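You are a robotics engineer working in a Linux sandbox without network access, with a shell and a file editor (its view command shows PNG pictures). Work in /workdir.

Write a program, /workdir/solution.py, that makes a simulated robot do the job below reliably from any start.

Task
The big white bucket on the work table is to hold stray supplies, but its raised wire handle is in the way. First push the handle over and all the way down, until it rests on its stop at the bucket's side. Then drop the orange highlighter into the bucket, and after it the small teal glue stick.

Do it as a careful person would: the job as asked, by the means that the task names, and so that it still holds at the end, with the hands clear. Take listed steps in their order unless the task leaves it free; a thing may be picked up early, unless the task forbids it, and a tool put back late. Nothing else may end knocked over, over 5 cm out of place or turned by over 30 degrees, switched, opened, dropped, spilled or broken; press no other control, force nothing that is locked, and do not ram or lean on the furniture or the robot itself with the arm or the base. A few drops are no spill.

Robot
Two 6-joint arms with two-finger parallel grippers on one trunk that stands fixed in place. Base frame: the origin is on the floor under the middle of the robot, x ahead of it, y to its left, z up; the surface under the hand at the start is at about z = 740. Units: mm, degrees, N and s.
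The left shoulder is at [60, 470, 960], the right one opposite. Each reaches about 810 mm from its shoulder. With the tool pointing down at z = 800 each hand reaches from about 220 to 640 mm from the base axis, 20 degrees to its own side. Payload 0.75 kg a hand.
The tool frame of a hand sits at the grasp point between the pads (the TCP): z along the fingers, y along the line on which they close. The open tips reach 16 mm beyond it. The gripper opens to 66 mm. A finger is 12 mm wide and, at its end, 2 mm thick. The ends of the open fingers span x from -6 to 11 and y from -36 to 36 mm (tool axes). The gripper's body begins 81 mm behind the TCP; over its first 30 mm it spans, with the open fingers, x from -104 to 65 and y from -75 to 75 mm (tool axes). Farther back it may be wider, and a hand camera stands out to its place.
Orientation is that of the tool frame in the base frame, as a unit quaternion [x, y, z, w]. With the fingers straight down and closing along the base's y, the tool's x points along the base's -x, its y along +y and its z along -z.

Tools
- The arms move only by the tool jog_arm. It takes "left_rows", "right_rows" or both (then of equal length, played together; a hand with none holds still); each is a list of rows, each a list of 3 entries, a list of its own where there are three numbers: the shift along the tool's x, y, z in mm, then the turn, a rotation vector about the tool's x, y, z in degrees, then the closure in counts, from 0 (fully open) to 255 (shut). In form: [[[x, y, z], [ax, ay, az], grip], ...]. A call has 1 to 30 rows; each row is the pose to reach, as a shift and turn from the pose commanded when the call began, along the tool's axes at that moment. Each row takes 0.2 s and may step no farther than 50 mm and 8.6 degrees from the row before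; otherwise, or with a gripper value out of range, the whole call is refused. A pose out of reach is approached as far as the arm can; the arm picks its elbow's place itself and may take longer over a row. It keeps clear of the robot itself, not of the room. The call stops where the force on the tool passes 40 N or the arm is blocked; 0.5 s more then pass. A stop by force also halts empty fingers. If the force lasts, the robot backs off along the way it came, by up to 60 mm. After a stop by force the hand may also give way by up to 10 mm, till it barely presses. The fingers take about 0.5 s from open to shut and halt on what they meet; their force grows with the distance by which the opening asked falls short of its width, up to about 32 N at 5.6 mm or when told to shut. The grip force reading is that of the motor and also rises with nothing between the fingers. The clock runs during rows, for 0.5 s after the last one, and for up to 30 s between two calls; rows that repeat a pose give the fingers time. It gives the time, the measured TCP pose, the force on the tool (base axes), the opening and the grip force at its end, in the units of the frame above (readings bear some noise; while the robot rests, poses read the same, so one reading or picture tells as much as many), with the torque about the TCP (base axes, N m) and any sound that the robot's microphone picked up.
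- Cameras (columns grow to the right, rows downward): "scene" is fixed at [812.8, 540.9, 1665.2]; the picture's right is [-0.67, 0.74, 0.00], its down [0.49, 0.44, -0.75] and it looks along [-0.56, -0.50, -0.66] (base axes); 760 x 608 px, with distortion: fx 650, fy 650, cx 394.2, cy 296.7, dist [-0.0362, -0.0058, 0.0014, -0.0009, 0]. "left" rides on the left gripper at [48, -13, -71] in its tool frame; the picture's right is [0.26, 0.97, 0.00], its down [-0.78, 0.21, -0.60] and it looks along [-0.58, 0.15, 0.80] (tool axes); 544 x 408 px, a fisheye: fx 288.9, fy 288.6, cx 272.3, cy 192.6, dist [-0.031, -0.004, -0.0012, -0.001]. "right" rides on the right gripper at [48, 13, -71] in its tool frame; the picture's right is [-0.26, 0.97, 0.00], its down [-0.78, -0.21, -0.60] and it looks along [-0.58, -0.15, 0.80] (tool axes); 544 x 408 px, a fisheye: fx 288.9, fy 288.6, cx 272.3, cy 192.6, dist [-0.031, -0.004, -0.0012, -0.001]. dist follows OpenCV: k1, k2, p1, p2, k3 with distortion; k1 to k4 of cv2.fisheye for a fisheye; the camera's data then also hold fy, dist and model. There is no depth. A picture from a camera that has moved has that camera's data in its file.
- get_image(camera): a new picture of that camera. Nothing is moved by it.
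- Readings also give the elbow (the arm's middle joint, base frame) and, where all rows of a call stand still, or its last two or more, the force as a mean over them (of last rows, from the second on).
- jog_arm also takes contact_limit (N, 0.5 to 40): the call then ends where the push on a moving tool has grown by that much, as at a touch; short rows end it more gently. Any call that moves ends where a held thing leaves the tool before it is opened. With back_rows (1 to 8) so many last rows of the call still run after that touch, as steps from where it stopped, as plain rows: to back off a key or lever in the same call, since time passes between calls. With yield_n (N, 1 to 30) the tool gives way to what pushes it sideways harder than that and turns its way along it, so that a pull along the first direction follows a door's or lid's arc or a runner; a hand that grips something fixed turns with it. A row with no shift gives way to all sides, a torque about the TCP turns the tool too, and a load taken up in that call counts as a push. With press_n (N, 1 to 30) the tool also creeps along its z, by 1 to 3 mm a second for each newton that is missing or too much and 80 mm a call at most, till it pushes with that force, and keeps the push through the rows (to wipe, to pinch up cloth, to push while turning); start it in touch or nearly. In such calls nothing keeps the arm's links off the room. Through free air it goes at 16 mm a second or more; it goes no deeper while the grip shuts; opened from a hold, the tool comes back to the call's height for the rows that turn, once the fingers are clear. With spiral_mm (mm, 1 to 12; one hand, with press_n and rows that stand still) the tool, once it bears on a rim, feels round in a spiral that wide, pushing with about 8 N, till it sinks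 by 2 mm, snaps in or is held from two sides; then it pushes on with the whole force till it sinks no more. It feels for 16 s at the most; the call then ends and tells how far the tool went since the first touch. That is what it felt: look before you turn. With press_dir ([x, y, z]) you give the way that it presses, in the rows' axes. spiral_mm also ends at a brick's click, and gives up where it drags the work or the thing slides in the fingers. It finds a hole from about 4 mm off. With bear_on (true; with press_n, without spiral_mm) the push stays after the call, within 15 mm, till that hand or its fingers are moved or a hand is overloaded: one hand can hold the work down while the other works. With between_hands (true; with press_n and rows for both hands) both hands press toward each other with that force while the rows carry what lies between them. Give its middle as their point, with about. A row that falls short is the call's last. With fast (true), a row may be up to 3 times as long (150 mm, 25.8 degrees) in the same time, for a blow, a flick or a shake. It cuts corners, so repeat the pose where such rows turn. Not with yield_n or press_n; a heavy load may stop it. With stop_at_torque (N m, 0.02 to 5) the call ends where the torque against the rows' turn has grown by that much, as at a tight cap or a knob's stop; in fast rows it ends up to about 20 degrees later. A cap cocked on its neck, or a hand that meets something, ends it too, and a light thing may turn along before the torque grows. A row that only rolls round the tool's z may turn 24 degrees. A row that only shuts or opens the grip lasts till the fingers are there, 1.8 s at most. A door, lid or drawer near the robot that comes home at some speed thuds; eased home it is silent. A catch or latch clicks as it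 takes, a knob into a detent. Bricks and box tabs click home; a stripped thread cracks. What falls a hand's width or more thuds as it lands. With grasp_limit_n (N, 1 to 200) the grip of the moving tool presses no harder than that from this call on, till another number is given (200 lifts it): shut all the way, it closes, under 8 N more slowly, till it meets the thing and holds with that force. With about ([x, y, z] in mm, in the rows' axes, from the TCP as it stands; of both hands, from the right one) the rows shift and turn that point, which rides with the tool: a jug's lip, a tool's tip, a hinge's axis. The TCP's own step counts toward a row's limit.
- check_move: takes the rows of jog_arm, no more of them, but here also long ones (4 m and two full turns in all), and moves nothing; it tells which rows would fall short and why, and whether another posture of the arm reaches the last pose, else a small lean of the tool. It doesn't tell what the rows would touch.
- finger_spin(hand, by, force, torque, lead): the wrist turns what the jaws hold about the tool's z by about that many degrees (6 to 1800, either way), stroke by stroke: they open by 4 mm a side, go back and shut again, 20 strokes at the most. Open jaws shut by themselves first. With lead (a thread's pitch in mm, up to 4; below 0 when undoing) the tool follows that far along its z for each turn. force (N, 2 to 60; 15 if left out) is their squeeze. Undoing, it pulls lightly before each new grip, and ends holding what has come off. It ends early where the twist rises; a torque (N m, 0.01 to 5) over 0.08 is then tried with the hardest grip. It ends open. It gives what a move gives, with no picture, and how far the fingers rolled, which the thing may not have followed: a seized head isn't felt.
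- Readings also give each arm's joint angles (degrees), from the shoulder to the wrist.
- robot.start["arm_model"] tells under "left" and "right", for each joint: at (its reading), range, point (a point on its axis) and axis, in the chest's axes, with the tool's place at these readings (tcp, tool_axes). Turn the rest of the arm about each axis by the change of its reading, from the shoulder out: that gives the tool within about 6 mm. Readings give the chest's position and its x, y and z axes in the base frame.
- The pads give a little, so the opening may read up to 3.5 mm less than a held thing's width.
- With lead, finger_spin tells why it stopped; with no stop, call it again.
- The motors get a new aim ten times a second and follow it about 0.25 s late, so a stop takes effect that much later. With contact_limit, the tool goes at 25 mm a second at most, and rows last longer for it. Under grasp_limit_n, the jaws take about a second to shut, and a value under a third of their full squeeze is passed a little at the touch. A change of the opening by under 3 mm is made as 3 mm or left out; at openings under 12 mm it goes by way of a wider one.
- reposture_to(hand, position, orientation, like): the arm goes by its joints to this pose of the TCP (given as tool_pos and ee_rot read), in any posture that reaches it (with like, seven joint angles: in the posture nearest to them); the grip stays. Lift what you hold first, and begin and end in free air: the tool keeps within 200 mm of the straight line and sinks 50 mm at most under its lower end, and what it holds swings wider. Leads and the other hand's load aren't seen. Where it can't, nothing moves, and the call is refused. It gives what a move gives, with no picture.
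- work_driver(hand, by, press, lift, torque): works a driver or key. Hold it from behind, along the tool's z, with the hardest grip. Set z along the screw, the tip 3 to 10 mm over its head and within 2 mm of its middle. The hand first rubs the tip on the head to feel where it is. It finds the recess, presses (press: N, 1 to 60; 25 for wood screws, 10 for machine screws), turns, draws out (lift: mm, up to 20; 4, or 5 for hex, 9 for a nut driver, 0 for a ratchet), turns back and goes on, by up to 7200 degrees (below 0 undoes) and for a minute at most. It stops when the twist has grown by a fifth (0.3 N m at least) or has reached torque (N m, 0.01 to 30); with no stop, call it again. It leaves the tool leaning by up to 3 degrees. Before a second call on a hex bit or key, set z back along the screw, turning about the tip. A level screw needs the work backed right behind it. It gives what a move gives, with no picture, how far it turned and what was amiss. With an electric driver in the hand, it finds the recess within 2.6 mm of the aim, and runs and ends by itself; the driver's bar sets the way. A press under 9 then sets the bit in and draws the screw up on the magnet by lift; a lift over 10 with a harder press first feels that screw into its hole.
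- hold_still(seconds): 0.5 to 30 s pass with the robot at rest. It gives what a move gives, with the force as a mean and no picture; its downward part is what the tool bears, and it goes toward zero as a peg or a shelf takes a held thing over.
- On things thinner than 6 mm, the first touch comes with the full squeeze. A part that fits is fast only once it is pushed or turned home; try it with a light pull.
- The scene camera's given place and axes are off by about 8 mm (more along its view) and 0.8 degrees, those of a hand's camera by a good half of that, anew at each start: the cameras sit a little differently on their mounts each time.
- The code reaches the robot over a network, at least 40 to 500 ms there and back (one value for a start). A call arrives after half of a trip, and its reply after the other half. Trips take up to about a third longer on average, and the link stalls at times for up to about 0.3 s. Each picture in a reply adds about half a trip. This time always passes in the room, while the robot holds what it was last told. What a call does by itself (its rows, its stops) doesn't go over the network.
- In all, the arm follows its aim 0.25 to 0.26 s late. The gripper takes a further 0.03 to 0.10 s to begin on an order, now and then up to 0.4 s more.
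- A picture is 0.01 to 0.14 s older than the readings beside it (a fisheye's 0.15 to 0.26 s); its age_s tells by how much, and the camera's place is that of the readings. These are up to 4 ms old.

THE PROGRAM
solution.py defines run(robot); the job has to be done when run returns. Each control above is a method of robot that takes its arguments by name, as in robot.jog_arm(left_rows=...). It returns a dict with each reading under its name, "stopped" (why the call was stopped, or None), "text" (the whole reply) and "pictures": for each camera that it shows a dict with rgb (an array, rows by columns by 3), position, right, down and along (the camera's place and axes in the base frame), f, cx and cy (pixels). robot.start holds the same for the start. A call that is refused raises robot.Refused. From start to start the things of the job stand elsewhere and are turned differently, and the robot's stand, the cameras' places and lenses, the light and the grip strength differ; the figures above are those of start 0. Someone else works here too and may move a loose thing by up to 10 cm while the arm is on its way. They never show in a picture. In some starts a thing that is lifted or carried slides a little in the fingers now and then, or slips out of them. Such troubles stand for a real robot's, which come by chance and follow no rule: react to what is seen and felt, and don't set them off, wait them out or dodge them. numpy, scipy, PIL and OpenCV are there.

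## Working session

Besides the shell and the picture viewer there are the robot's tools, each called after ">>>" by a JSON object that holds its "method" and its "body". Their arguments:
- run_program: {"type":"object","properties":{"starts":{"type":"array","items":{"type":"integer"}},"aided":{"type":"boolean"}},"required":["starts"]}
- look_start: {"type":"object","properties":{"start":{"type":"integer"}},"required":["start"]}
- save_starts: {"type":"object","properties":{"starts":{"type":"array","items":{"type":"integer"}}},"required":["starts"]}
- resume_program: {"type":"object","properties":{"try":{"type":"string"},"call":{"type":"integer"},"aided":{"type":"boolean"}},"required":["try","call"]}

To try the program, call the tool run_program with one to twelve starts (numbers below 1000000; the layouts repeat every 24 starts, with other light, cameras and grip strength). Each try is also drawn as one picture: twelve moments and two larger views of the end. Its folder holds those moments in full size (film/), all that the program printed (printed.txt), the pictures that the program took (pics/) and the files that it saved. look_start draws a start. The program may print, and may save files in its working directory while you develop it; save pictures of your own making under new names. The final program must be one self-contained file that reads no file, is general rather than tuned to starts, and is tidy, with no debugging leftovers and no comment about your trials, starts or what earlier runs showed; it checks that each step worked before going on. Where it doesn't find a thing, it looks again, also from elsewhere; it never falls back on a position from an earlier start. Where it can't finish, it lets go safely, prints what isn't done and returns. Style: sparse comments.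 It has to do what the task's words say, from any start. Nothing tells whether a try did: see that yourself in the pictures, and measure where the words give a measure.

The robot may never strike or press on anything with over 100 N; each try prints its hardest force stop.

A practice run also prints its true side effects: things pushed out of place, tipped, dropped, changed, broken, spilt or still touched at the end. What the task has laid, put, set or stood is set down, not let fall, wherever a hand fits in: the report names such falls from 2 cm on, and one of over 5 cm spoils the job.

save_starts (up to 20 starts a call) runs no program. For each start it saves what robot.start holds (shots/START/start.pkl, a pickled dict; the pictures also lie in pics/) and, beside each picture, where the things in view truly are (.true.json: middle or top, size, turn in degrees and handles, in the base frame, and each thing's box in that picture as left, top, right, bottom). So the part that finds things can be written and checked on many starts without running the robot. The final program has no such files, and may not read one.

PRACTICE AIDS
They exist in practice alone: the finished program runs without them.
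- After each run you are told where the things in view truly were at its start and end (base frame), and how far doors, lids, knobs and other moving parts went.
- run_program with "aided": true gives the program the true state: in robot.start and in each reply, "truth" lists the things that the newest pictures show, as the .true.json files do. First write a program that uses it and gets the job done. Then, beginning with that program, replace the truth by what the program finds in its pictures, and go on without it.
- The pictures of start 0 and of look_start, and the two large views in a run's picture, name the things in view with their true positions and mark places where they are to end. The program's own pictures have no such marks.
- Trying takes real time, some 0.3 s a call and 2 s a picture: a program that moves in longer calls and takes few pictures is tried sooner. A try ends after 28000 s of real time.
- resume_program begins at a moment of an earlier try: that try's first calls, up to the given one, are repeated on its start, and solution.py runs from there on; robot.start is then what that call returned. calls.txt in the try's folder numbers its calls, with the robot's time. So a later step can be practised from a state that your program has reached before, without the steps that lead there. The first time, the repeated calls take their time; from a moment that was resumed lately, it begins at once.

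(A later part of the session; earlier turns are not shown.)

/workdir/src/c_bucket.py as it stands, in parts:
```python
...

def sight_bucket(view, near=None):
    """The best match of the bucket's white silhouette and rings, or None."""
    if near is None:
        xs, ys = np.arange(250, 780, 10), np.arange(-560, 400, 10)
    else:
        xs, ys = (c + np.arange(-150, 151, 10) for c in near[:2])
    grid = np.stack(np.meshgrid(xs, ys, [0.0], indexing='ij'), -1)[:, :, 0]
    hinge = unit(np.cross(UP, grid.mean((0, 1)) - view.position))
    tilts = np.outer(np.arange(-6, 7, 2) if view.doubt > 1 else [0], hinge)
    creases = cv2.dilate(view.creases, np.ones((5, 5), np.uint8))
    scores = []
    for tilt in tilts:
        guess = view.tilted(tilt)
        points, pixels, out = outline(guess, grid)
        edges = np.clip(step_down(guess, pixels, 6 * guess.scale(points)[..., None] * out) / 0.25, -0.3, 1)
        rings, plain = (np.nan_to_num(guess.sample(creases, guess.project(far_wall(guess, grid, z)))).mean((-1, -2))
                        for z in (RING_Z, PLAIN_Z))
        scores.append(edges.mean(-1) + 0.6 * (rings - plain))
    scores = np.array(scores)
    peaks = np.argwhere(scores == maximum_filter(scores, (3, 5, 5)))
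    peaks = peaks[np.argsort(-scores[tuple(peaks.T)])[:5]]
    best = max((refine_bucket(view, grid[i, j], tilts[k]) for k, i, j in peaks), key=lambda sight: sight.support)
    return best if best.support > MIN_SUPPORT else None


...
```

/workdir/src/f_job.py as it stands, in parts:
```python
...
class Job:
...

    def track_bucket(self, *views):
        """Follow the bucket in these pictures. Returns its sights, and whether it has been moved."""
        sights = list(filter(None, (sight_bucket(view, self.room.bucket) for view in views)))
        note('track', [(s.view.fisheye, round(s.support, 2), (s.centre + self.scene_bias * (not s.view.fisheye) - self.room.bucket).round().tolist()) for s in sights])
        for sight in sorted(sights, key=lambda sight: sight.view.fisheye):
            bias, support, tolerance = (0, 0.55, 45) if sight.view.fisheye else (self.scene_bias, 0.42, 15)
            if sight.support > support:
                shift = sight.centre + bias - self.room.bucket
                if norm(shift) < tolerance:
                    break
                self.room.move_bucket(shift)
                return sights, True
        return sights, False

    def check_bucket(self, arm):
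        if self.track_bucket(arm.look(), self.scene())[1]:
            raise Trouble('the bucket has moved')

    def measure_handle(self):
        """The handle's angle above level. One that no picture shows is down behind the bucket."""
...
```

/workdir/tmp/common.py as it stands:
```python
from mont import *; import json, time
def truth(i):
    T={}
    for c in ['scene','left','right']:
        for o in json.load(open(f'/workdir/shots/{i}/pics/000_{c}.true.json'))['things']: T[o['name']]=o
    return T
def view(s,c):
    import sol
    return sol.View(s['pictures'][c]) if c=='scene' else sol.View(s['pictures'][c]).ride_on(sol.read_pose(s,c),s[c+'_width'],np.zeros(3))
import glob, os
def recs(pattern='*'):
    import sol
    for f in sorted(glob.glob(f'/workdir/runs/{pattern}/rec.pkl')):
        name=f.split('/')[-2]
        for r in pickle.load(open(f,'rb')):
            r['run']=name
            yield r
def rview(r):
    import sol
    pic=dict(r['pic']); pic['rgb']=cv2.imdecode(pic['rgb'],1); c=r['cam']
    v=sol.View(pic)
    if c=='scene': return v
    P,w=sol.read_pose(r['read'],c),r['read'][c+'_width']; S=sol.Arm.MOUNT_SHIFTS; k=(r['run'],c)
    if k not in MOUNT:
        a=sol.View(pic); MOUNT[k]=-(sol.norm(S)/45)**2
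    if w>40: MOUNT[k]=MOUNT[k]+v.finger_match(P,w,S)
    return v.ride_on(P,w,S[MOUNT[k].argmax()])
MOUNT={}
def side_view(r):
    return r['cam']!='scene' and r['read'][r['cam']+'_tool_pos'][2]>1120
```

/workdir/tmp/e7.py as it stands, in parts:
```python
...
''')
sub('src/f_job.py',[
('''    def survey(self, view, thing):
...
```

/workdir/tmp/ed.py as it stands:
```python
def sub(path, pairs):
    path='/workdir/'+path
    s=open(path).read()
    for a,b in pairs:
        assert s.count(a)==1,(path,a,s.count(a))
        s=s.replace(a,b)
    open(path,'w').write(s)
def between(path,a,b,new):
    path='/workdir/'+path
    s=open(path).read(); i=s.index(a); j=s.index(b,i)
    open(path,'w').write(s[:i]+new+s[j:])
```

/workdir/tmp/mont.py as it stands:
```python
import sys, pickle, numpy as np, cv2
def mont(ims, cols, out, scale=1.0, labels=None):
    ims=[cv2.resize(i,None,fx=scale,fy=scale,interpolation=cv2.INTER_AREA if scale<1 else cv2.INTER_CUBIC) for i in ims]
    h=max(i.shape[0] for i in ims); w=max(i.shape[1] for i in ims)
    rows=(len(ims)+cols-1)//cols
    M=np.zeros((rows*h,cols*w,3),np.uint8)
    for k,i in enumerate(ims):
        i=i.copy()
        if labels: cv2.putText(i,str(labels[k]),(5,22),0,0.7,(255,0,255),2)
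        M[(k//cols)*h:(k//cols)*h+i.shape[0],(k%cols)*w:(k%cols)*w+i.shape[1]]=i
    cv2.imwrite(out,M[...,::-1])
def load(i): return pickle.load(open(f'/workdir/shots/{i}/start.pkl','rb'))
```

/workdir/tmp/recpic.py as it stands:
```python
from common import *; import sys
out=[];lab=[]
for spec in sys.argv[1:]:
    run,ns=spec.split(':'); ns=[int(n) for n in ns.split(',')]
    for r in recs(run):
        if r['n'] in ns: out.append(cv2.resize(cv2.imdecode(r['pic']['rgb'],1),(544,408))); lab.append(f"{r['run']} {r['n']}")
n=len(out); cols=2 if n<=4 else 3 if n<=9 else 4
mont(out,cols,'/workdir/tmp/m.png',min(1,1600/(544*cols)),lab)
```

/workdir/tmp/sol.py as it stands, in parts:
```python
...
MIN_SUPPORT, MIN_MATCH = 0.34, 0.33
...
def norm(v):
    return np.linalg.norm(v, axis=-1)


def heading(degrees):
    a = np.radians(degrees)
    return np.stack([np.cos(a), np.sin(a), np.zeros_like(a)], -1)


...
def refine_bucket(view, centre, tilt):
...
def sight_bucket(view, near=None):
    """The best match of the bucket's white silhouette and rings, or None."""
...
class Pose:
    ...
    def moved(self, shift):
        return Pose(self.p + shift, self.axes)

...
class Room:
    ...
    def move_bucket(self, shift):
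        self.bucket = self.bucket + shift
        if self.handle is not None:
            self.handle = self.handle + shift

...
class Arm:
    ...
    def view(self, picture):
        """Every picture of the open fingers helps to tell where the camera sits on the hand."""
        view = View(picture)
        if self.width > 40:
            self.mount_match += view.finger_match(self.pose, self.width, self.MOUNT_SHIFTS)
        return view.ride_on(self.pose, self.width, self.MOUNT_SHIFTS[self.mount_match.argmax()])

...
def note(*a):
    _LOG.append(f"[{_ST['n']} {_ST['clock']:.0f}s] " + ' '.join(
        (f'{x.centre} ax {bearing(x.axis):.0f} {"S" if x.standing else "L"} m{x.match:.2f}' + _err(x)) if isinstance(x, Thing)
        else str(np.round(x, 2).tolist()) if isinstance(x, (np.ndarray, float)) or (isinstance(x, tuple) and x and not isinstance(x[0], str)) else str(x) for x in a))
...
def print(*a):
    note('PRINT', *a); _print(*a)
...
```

View /workdir/tmp/m.png

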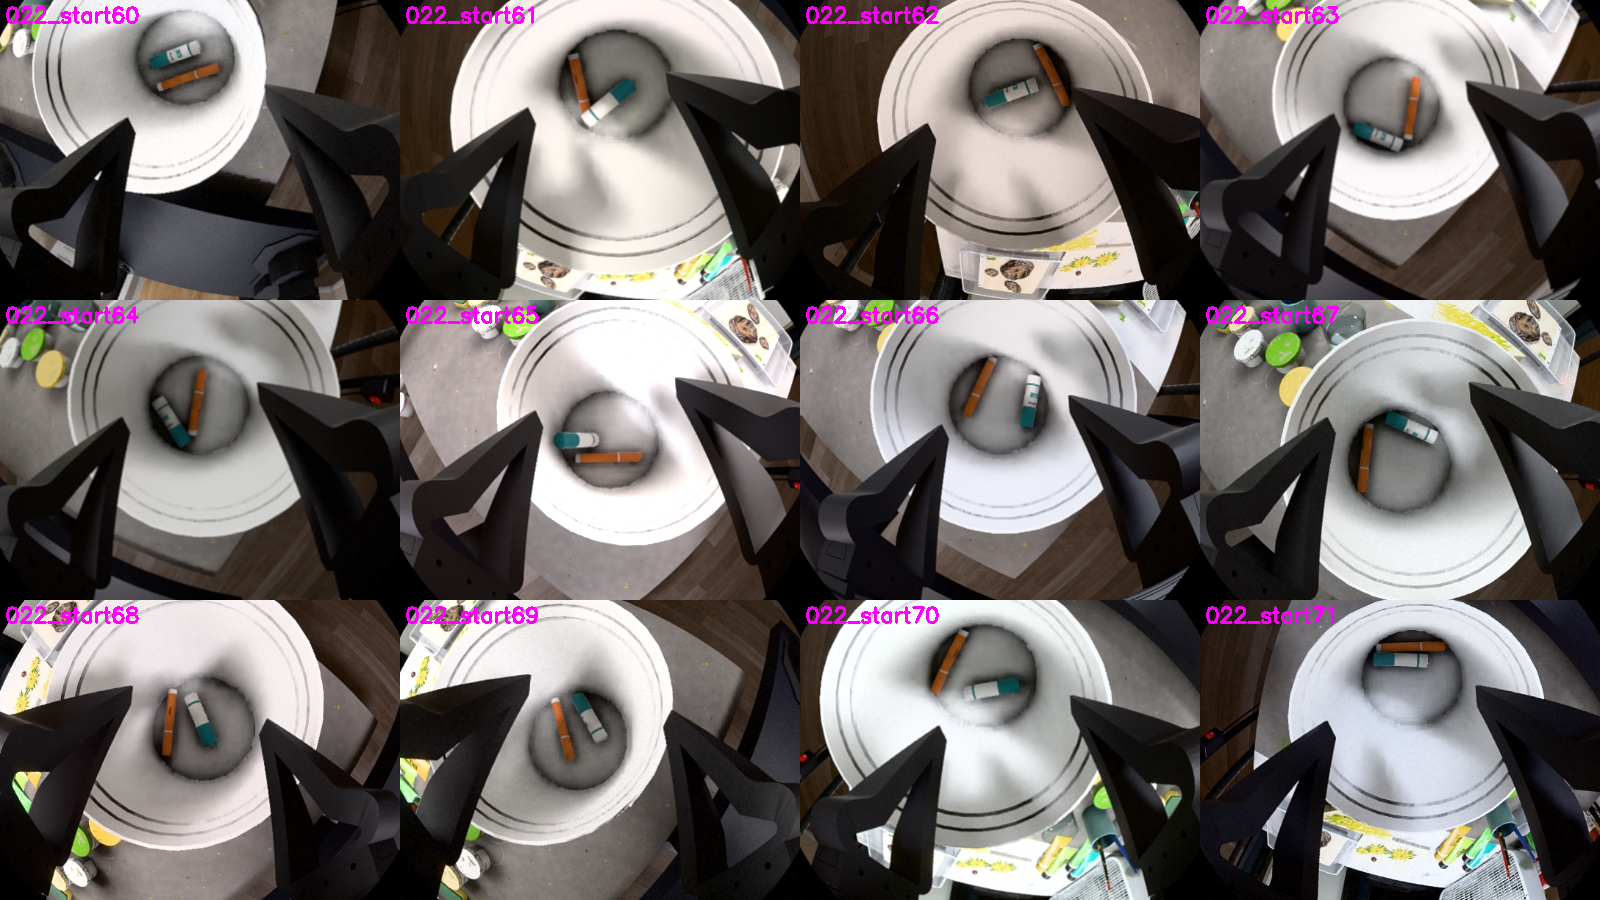

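```bash
cd /workdir/tmp && grep  "track\|drop\|PRINT" ../runs/022_start60/log.txt | cut -c1-200 | tail -12; python recpic.py 022_start60:77,78,80,81; cat > t37.py <<'EOF'
# statistics of tracking: support vs error, from logs of recent runs
import glob,re,ast,numpy as np,sys
rows=[]
for d in sorted(glob.glob('/workdir/runs/01[89]_start*')+glob.glob('/workdir/runs/02*_start*')):
    for l in open(d+'/log.txt'):
        if '] track' in l:
            s=ast.literal_eval(l.split('] track ')[1]); n=l.split()[0][1:]
            sc=[x for x in s if not x[0]]; h=[x for x in s if x[0]]
            rows.append((d.split('/')[-1],n,sc[0] if sc else None,h[0] if h else None))
print(len(rows),'no usable scene:',sum(r[2] is None or r[2][1]<=0.42 for r in rows))
for r in rows:
    if r[2] is None or r[2][1]<=0.42 or np.hypot(*r[2][2][:2])>8: print(r)
EOF
python t37.py
```

```text
[25 61s] track [(True, 0.58, [4.0, 5.0, 0.0]), (False, 0.5, [-1.0, 1.0, 0.0])]
[26 61s] track [(False, 0.52, [-1.0, 1.0, 0.0])]
[47 104s] track [(False, 0.63, [1.0, 2.0, 0.0])]
[51 109s] track [(True, 0.4, [3.0, 15.0, 0.0]), (False, 0.36, [1.0, 2.0, 0.0])]
[51 109s] drop left [-56.18, 45.04, 45.84, 0.86, 39.13, -1.13] [-11.0, -17.0, 1057.0] [1.36, -0.78, 1055.94]
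[58 129s] track [(False, 0.48, [15.0, 19.0, 0.0])]
[78 174s] track [(False, 0.69, [-16.0, -20.0, 0.0])]
[78 174s] PRINT Looking again: the bucket has moved
[82 178s] track [(False, 0.66, [1.0, 1.0, 0.0])]
[86 183s] track [(True, 0.45, [3.0, 11.0, 0.0]), (False, 0.34, [1.0, 1.0, 0.0])]
[86 183s] drop left [-55.59, 44.62, 46.57, 0.02, 38.81, -0.03] [-5.0, -14.0, 1038.0] [1.74, 1.05, 1031.72]
[94 212s] PRINT Done
469 no usable scene: 51
('018_start14', '54', (False, 0.35, [0.0, -1.0, 0.0]), None)
('018_start14', '113', (False, 0.35, [-0.0, -1.0, 0.0]), None)
('018_start20', '18', None, None)
('018_start20', '85', (False, 0.42, [1.0, -0.0, 0.0]), (True, 0.41, [12.0, 2.0, 0.0]))
('018_start20', '89', (False, 0.41, [-1.0, -1.0, 0.0]), None)
('018_start5', '54', None, None)
('019_start25', '51', None, None)
('019_start25', '58', None, None)
('019_start25', '81', None, None)
('019_start30', '104', (False, 0.41, [1.0, 0.0, 0.0]), None)
('019_start37', '49', (False, 0.34, [-1.0, -0.0, 0.0]), None)
('019_start37', '103', (False, 0.4, [-1.0, -0.0, 0.0]), None)
('019_start39', '19', (False, 0.93, [-39.0, 55.0, 0.0]), None)
('019_start42', '80', (False, 0.4, [0.0, 2.0, 0.0]), None)
('019_start42', '147', (False, 0.41, [0.0, 1.0, 0.0]), None)
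('020_start24', '78', None, None)
('020_start24', '138', (False, 0.36, [-1.0, -0.0, 0.0]), None)
('020_start26', '18', (False, 0.82, [53.0, 24.0, 0.0]), None)
('020_start26', '87', (False, 0.41, [0.0, -1.0, 0.0]), None)
('020_start28', '107', None, None)
('020_start28', '138', (False, 0.41, [-0.0, -0.0, 0.0]), None)
('021_start48', '100', (False, 0.34, [-0.0, -0.0, 0.0]), None)
('021_start48', '153', None, None)
('021_start49', '50', (False, 0.37, [0.0, 0.0, 0.0]), None)
('021_start49', '79', None, None)
('021_start52', '72', (False, 0.87, [79.0, 7.0, 0.0]), None)
('021_start52', '108', None, None)
('021_start53', '50', None, None)
('021_start53', '83', (False, 0.42, [0.0, 2.0, 0.0]), (True, 0.48, [10.0, 14.0, 0.0]))
('021_start54', '17', None, None)
('021_start54', '53', None, None)
('021_start54', '60', (False, 0.4, [2.0, -1.0, 0.0]), None)
('021_start54', '122', None, None)
('021_start55', '24', (False, 0.79, [-2.0, -8.0, 0.0]), (True, 0.93, [-7.0, -4.0, 0.0]))
('021_start55', '25', (False, 0.78, [-2.0, -9.0, 0.0]), None)
('021_start56', '67', None, None)
('021_start56', '123', None, None)
('021_start57', '103', (False, 0.37, [0.0, -1.0, 0.0]), None)
('021_start58', '44', (False, 0.42, [3.0, -3.0, 0.0]), None)
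('021_start58', '48', None, None)
('021_start58', '55', (False, 0.36, [4.0, -4.0, 0.0]), None)
('021_start58', '103', None, None)
('022_start60', '51', (False, 0.36, [1.0, 2.0, 0.0]), (True, 0.4, [3.0, 15.0, 0.0]))
('022_start60', '58', (False, 0.48, [15.0, 19.0, 0.0]), None)
('022_start60', '78', (False, 0.69, [-16.0, -20.0, 0.0]), None)
('022_start60', '86', (False, 0.34, [1.0, 1.0, 0.0]), (True, 0.45, [3.0, 11.0, 0.0]))
('022_start61', '50', (False, 0.38, [-1.0, -2.0, 0.0]), None)
('022_start61', '101', None, None)
('022_start64', '49', (False, 0.38, [-1.0, -0.0, 0.0]), None)
('022_start64', '78', (False, 0.37, [-1.0, 0.0, 0.0]), None)
('022_start67', '58', None, None)
('022_start67', '65', (False, 0.41, [-1.0, -1.0, 0.0]), None)
('022_start67', '115', None, None)
('022_start69', '43', None, None)
('022_start69', '47', (False, 0.35, [-1.0, 2.0, 0.0]), None)
('022_start69', '54', None, None)
('022_start69', '73', (False, 0.4, [1.0, -0.0, 0.0]), (True, 0.42, [25.0, 16.0, 0.0]))
('022_start69', '77', None, None)
```

View /workdir/tmp/m.png

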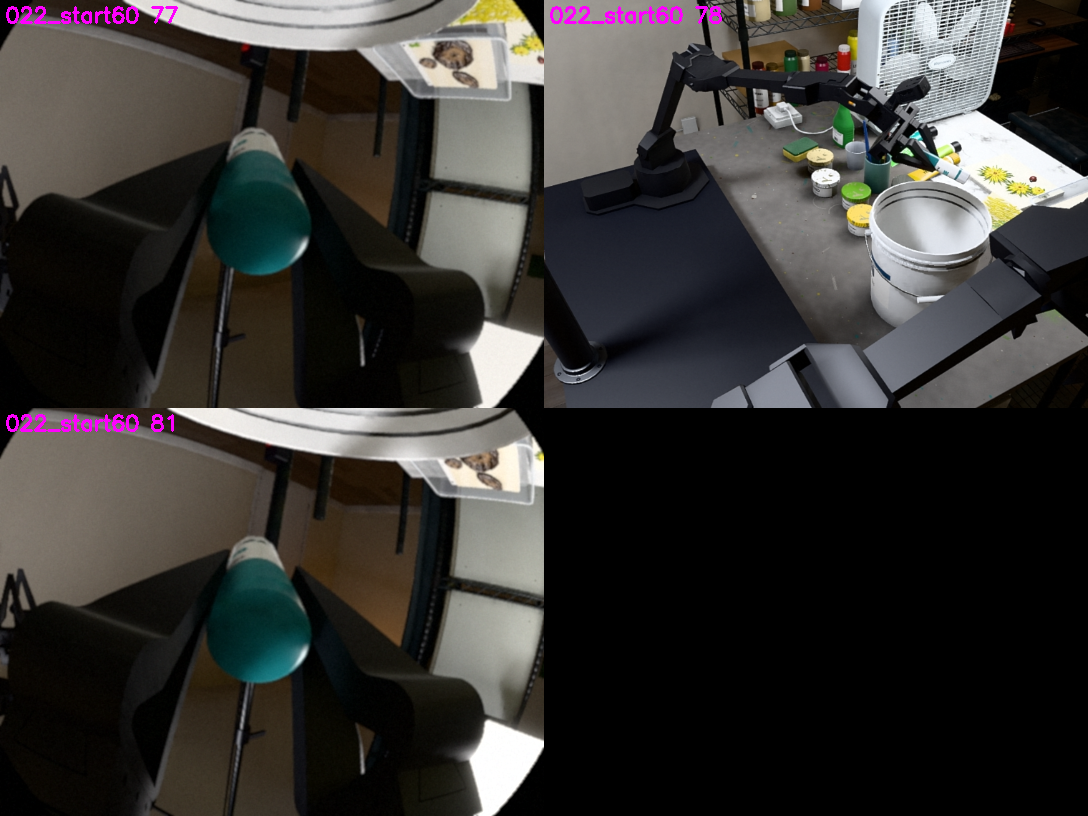

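```bash
cd /workdir/tmp && cat > t38.py <<'EOF'
from common import *; import sol, ast
rng=np.random.default_rng(0); sol.MIN_SUPPORT=0
rows=[]
for d in sorted(glob.glob('/workdir/runs/01[89]_start*')+glob.glob('/workdir/runs/02*_start*')):
    run=d.split('/')[-1]; weak=set()
    for l in open(d+'/log.txt'):
        if '] track' in l:
            sc=[x for x in ast.literal_eval(l.split('] track ')[1]) if not x[0]]
            if not sc or sc[0][1]<0.5: weak.add(int(l.split()[0][1:]))
    if not weak: continue
    bias=None
    for r in recs(run):
        if r['cam']!='scene': continue
        c=np.array(r['truth']['gesso bucket']['centre'])*sol.FLAT
        if bias is None: bias=sol.sight_bucket(rview(r),c).centre-c
        if r['n'] not in weak: continue
        v=rview(r); c=c+bias
        here=sol.refine_bucket(v,c,(0,0,0)); best=sol.sight_bucket(v,c)
        wrong=[]
        for k in range(4):
            w=c+rng.uniform(50,100)*sol.heading(rng.uniform(0,360)); s=sol.refine_bucket(v,w,(0,0,0)); wrong.append((s.support,sol.norm(s.centre-w)))
        rows.append((run,r['n'],here.support,sol.norm(here.centre-c),best.support,sol.norm(best.centre-c),wrong))
pickle.dump(rows,open('weak.pkl','wb'))
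for x in sorted(rows,key=lambda x:x[2])[:45]: print(x[0],x[1],'here %.2f %2.0f best %.2f %3.0f'%x[2:6],' wrong',' '.join('%.2f/%2.0f'%w for w in x[6]))
W=np.array([w for x in rows for w in x[6]]); print(len(rows),np.percentile(W[:,0],[50,90,99,100]), np.sort(W[W[:,1]<10,0])[-8:])
print([ (x[0],x[1],round(x[4],2),round(x[5])) for x in rows if x[5]>10])
EOF
time python t38.py
```

```text
021_start53 12 here 0.13  9 best 0.47   6  wrong 0.06/ 8 0.07/ 9 0.14/54 0.11/ 5
022_start60 86 here 0.13  4 best 0.34   0  wrong 0.13/30 0.12/ 5 0.12/ 6 0.17/ 3
019_start25 81 here 0.15  7 best 0.24   1  wrong 0.10/ 3 0.10/ 4 0.09/ 4 0.09/10
022_start60 51 here 0.16  1 best 0.37   2  wrong 0.10/ 5 0.13/ 7 0.17/48 0.12/ 9
022_start69 47 here 0.17 40 best 0.19 158  wrong 0.13/17 0.11/20 0.24/ 2 0.12/13
021_start53 79 here 0.18 10 best 0.48   5  wrong 0.07/ 8 0.11/ 6 0.07/12 0.08/15
018_start14 54 here 0.19 21 best 0.33   1  wrong 0.13/14 0.12/ 3 0.11/22 0.15/18
022_start69 73 here 0.19 31 best 0.40   1  wrong 0.09/ 3 0.21/12 0.12/10 0.08/ 8
021_start53 83 here 0.20  9 best 0.42   4  wrong 0.14/12 0.09/ 4 0.08/30 0.39/30
021_start56 67 here 0.20  5 best 0.30   2  wrong 0.10/11 0.15/18 0.20/15 0.11/11
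022_start69 77 here 0.21 39 best 0.21  17  wrong 0.13/ 8 0.11/13 0.17/ 5 0.23/10
021_start53 17 here 0.21 12 best 0.43   2  wrong 0.16/29 0.13/ 9 0.08/15 0.14/ 7
018_start14 113 here 0.21 24 best 0.34   1  wrong 0.13/10 0.11/ 5 0.18/ 7 0.11/42
021_start53 50 here 0.21 11 best 0.29   2  wrong 0.14/ 3 0.10/ 8 0.09/ 7 0.10/19
019_start39 84 here 0.22 20 best 0.49   2  wrong 0.16/17 0.18/ 8 0.14/31 0.17/ 3
022_start69 54 here 0.23 37 best 0.23  10  wrong 0.12/19 0.19/13 0.12/ 4 0.13/ 7
019_start25 58 here 0.24  4 best 0.30   2  wrong 0.14/26 0.10/ 8 0.07/ 4 0.11/10
018_start5 54 here 0.25  6 best 0.29   4  wrong 0.16/ 8 0.15/15 0.10/ 1 0.20/ 5
022_start67 115 here 0.25  1 best 0.25   1  wrong 0.10/ 6 0.09/10 0.10/ 5 0.10/ 5
021_start54 53 here 0.26  2 best 0.25   4  wrong 0.13/10 0.10/ 3 0.15/ 6 0.12/ 5
019_start25 51 here 0.27  1 best 0.25   2  wrong 0.12/26 0.09/ 3 0.13/ 1 0.06/ 4
019_start42 80 here 0.27 31 best 0.40   2  wrong 0.15/12 0.22/23 0.09/ 3 0.11/52
022_start69 43 here 0.28 52 best 0.36   9  wrong 0.16/11 0.18/29 0.09/31 0.14/21
021_start54 122 here 0.28  4 best 0.28   4  wrong 0.12/11 0.10/21 0.17/ 1 0.13/ 1
020_start28 107 here 0.28  1 best 0.28   1  wrong 0.11/ 7 0.09/ 9 0.15/17 0.11/11
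019_start42 147 here 0.29 25 best 0.42   2  wrong 0.18/ 3 0.08/ 3 0.13/15 0.14/ 4
022_start61 101 here 0.29  3 best 0.33   1  wrong 0.09/ 3 0.10/ 7 0.18/ 6 0.11/ 3
018_start20 18 here 0.30 11 best 0.18 124  wrong 0.16/33 0.09/ 9 0.07/ 7 0.11/14
021_start58 48 here 0.30  4 best 0.30   3  wrong 0.16/ 4 0.12/13 0.16/ 7 0.15/ 5
021_start56 123 here 0.31  0 best 0.31   1  wrong 0.13/ 3 0.15/17 0.09/24 0.06/ 4
021_start54 17 here 0.31  3 best 0.31   3  wrong 0.10/ 6 0.12/ 4 0.12/11 0.15/14
021_start49 79 here 0.31  4 best 0.31   4  wrong 0.11/ 5 0.07/ 3 0.10/11 0.11/ 7
021_start48 153 here 0.32  2 best 0.32   2  wrong 0.13/23 0.10/23 0.11/24 0.11/20
019_start37 49 here 0.32  1 best 0.35   0  wrong 0.14/ 3 0.08/ 6 0.12/ 6 0.11/ 0
021_start48 100 here 0.34  1 best 0.35   0  wrong 0.06/11 0.10/34 0.16/ 4 0.11/ 3
020_start24 78 here 0.34  2 best 0.35   1  wrong 0.14/ 6 0.09/ 2 0.15/ 3 0.13/ 4
022_start67 58 here 0.35  1 best 0.35   1  wrong 0.12/ 6 0.15/ 3 0.09/ 1 0.17/ 9
022_start61 50 here 0.36  2 best 0.38   2  wrong 0.13/18 0.08/ 9 0.07/11 0.07/13
021_start58 55 here 0.36  4 best 0.36   4  wrong 0.11/ 8 0.14/ 8 0.15/11 0.10/ 3
022_start64 78 here 0.36  1 best 0.36   1  wrong 0.10/ 6 0.11/19 0.12/12 0.09/15
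020_start24 138 here 0.36  2 best 0.36   0  wrong 0.09/10 0.15/ 8 0.14/ 3 0.11/ 9
021_start57 103 here 0.37  1 best 0.37   1  wrong 0.05/ 4 0.07/ 8 0.19/12 0.11/13
021_start58 103 here 0.37  3 best 0.34   3  wrong 0.13/16 0.17/19 0.12/ 2 0.12/ 3
019_start37 103 here 0.37  1 best 0.36   1  wrong 0.12/16 0.10/ 8 0.12/10 0.18/58
021_start52 108 here 0.37  3 best 0.31   1  wrong 0.11/ 2 0.13/ 4 0.10/ 7 0.11/ 8
70 [0.1 0.2 0.2 0.4] [0.2 0.2 0.2 0.2 0.2 0.2 0.2 0.3]
[('018_start20', 18, 0.18, 124), ('022_start60', 58, 0.45, 25), ('022_start69', 47, 0.19, 158), ('022_start69', 77, 0.21, 17)]
real	1m15.600s
user	1m15.387s
sys	0m0.380s
```

```bash
cd /workdir/tmp && cat > e8.py <<'EOF'
from ed import *
sub('src/c_bucket.py',[("def sight_bucket(view, near=None):","def sight_bucket(view, near=None, least=MIN_SUPPORT):"),("best.support > MIN_SUPPORT","best.support > least")])
between('src/f_job.py','    def track_bucket(self','    def check_bucket(','''    def track_bucket(self, *views):
        """Follow the bucket in these pictures. Returns its sights, and whether it has been moved."""
        sights = [sight_bucket(view, self.room.bucket, MIN_SUPPORT if view.fisheye else 0.25) for view in views]
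        sights = sorted(filter(None, sights), key=lambda sight: sight.view.fisheye)
        note('track', [(s.view.fisheye, round(s.support, 2), (s.centre + self.scene_bias * (not s.view.fisheye) - self.room.bucket).round().tolist()) for s in sights])
        for sight in sights:
            if not sight.view.fisheye:
                shift, tolerance = sight.centre + self.scene_bias - self.room.bucket, 15 if sight.support > 0.6 else 35
            elif sight.support > 0.55:
                shift, tolerance = sight.centre - self.room.bucket, 45
            else:
                continue
            if norm(shift) < tolerance:
                break
            self.room.move_bucket(shift)
            return sights, True
        return sights, False

''')
EOF
python e8.py; cd ..; sh build.sh; grep -v "angles" runs/019_start39/log.txt | cut -c1-200 | head -8;  grep -v "angles" runs/020_start26/log.txt | cut -c1-200 | head -8; grep -B6 -A4 "has moved" runs/021_start52/log.txt | cut -c1-200; cd tmp; python recpic.py 019_start39:17,19 020_start26:16,18
```

```text
[2 0s] study [526.73, -134.65, 0.0] 58.0 42 0.85 [0.87]
[7 11s] study [520.1, -136.1, 0.0] 58.0 65 0.81 [0.87, 0.69]
[7 11s] push right [520.1, -136.1, 0.0] 58.0 [571.33, -207.81, 1073.94] 46.03 [22.69, 37.69, 43.7, 13.6, 71.78, -27.7]
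[11 22s] track [(False, 0.87, [0.0, 0.0, 0.0])]
[16 28s] track [(False, 0.88, [-0.0, -0.0, 0.0])]
[19 35s] track [(False, 0.93, [-39.0, 55.0, 0.0])]
[24 44s] track [(True, 0.7, [-7.0, 3.0, 0.0]), (False, 0.94, [0.0, 0.0, 0.0])]
[25 44s] track [(False, 0.92, [0.0, 0.0, 0.0])]
[2 0s] study [524.33, -169.84, 0.0] 18.0 13 0.64 [0.88]
[6 10s] study [524.21, -165.22, 0.0] 28.0 39 0.67 [0.88, 0.65]
[6 10s] push right [524.21, -165.22, 0.0] 28.0 [528.97, -252.6, 1073.29] 49.41 [23.53, 29.7, 53.54, 3.56, 77.08, -10.4]
[10 21s] track [(True, 0.37, [14.0, -6.0, 0.0]), (False, 0.85, [0.0, -0.0, 0.0])]
[15 27s] track [(False, 0.84, [-0.0, 0.0, 0.0])]
[18 34s] track [(False, 0.82, [53.0, 24.0, 0.0])]
[23 42s] track [(True, 0.86, [8.0, 8.0, 0.0]), (False, 0.88, [-0.0, 0.0, 0.0])]
[24 42s] track [(False, 0.88, [-0.0, 0.0, 0.0])]
[64 131s] offset [-1.33, -0.93, 10.15]
[65 134s] sunk 10.1
[66 136s] sunk 0.0
[66 136s] touch [-0.07, 0.1, 0.12] [-3.51, -1.76, -5.0] [0.8, 0.0, 10.5]
[67 138s] width 15.8
[72 146s] track [(False, 0.87, [79.0, 7.0, 0.0])]
[72 146s] PRINT Looking again: the bucket has moved
[76 150s] track [(True, 0.42, [-4.0, 7.0, 0.0]), (False, 0.85, [0.0, -0.0, 0.0])]
[80 154s] track [(False, 0.66, [-0.0, -0.0, 0.0])]
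[80 154s] drop right [30.3, 37.33, 49.52, -0.04, 83.15, 0.23] [11.0, -4.0, 1028.0] [1.5, -2.75, 1032.51]
[81 157s] TEXT heard: thud
```

View /workdir/tmp/m.png

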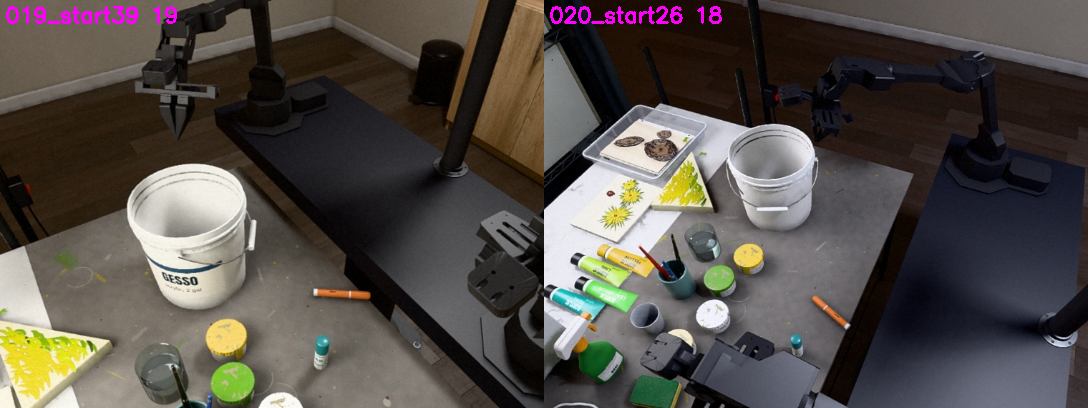

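```bash
cd /workdir && ls runs/020_start26 runs/020_start26/film; sed -n 12,20p runs/020_start26/calls.txt | cut -c1-220; sed -n 12,20p runs/019_start26/calls.txt | cut -c1-220; grep -v angles runs/019_start26/log.txt | head -6 | cut -c1-200
```

```text
runs/020_start26:
calls.txt
film
film.png
log.txt
pics
printed.txt
rec.pkl
solution.py

runs/020_start26/film:
00_0s.png
01_20s.png
02_33s.png
03_43s.png
04_69s.png
05_95s.png
06_121s.png
07_153s.png
08_173s.png
09_221s.png
10_266s.png
11_297s.png
12 25.9 s jog_arm
13 27.1 s hold_still
14 27.2 s get_image
15 27.5 s get_image
16 32.8 s jog_arm
17 34.3 s jog_arm
18 34.5 s get_image
19 38.4 s jog_arm
20 40.3 s jog_arm
12 26.7 s jog_arm
13 27.9 s hold_still
14 28.1 s get_image
15 28.3 s get_image
16 33.5 s jog_arm
17 35.0 s jog_arm
18 35.2 s get_image
19 40.4 s jog_arm
20 42.3 s jog_arm
[2 0s] study [524.33, -169.84, 0.0] 18.0 13 0.64 [0.88]
[6 10s] study [523.62, -165.92, 0.0] 28.0 39 0.7 [0.88, 0.65]
[6 10s] push right [523.62, -165.92, 0.0] 28.0 [528.38, -253.3, 1073.29] 49.41 [23.49, 29.51, 53.82, 3.57, 76.98, -10.42]
[10 22s] track [(True, 0.4, [17.0, -5.0, 0.0]), (False, 0.88, [-0.0, -0.0, 0.0])]
[15 28s] track [(False, 0.84, [-0.0, 0.0, 0.0])]
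[18 35s] track [(False, 0.87, [-1.0, 1.0, 0.0])]
```

```bash
cd /workdir/tmp && python - <<'EOF'
from common import *
ims=[cv2.imread(f'/workdir/runs/020_start26/film/{n}.png')[:,:,::-1] for n in ('01_20s','02_33s','03_43s')]
ims+=[cv2.imdecode(r['pic']['rgb'],1) for r in recs('020_start26') if r['n'] in (15,18)]
ims+=[cv2.imdecode(r['pic']['rgb'],1) for r in recs('019_start26') if r['n'] in (18,)]
mont([cv2.resize(np.ascontiguousarray(i),(540,432)) for i in ims],3,'/workdir/tmp/m.png',1,['20s','33s','43s','020 n15','020 n18','019 n18'])
for run in ('020_start26','019_start26','019_start39'):
  for r in recs(run):
    if 13<r['n']<20: print(run,r['n'],r['truth']['gesso bucket']['centre'],r['read']['right_tool_pos'],r['read']['right_contact_force'])
EOF
```

```text
020_start26 14 [537.0, -175.0, 869.0] [529.9, -250.7, 1075.2] [3.0, 1.6, 6.5]
020_start26 15 [537.0, -175.0, 869.0] [529.9, -250.7, 1075.2] [3.0, 1.6, 6.5]
020_start26 18 [591.0, -153.0, 869.0] [453.9, -148.2, 1102.6] [-0.3, -2.6, -10.1]
019_start26 14 [537.0, -175.0, 869.0] [529.5, -252.5, 1073.1] [-6.4, -2.3, -0.5]
019_start26 15 [537.0, -175.0, 869.0] [529.5, -252.5, 1073.1] [-6.4, -2.3, -0.5]
019_start26 18 [537.0, -175.0, 869.0] [452.8, -147.6, 1106.0] [-2.9, -2.8, -10.2]
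019_start39 15 [513.0, -142.0, 869.0] [569.2, -211.5, 1073.2] [-20.8, -9.3, -11.0]
019_start39 16 [513.0, -142.0, 869.0] [569.2, -211.5, 1073.2] [-20.8, -9.3, -11.0]
019_start39 19 [475.0, -85.0, 869.0] [445.2, -155.8, 1109.2] [0.3, 0.6, -9.0]
```

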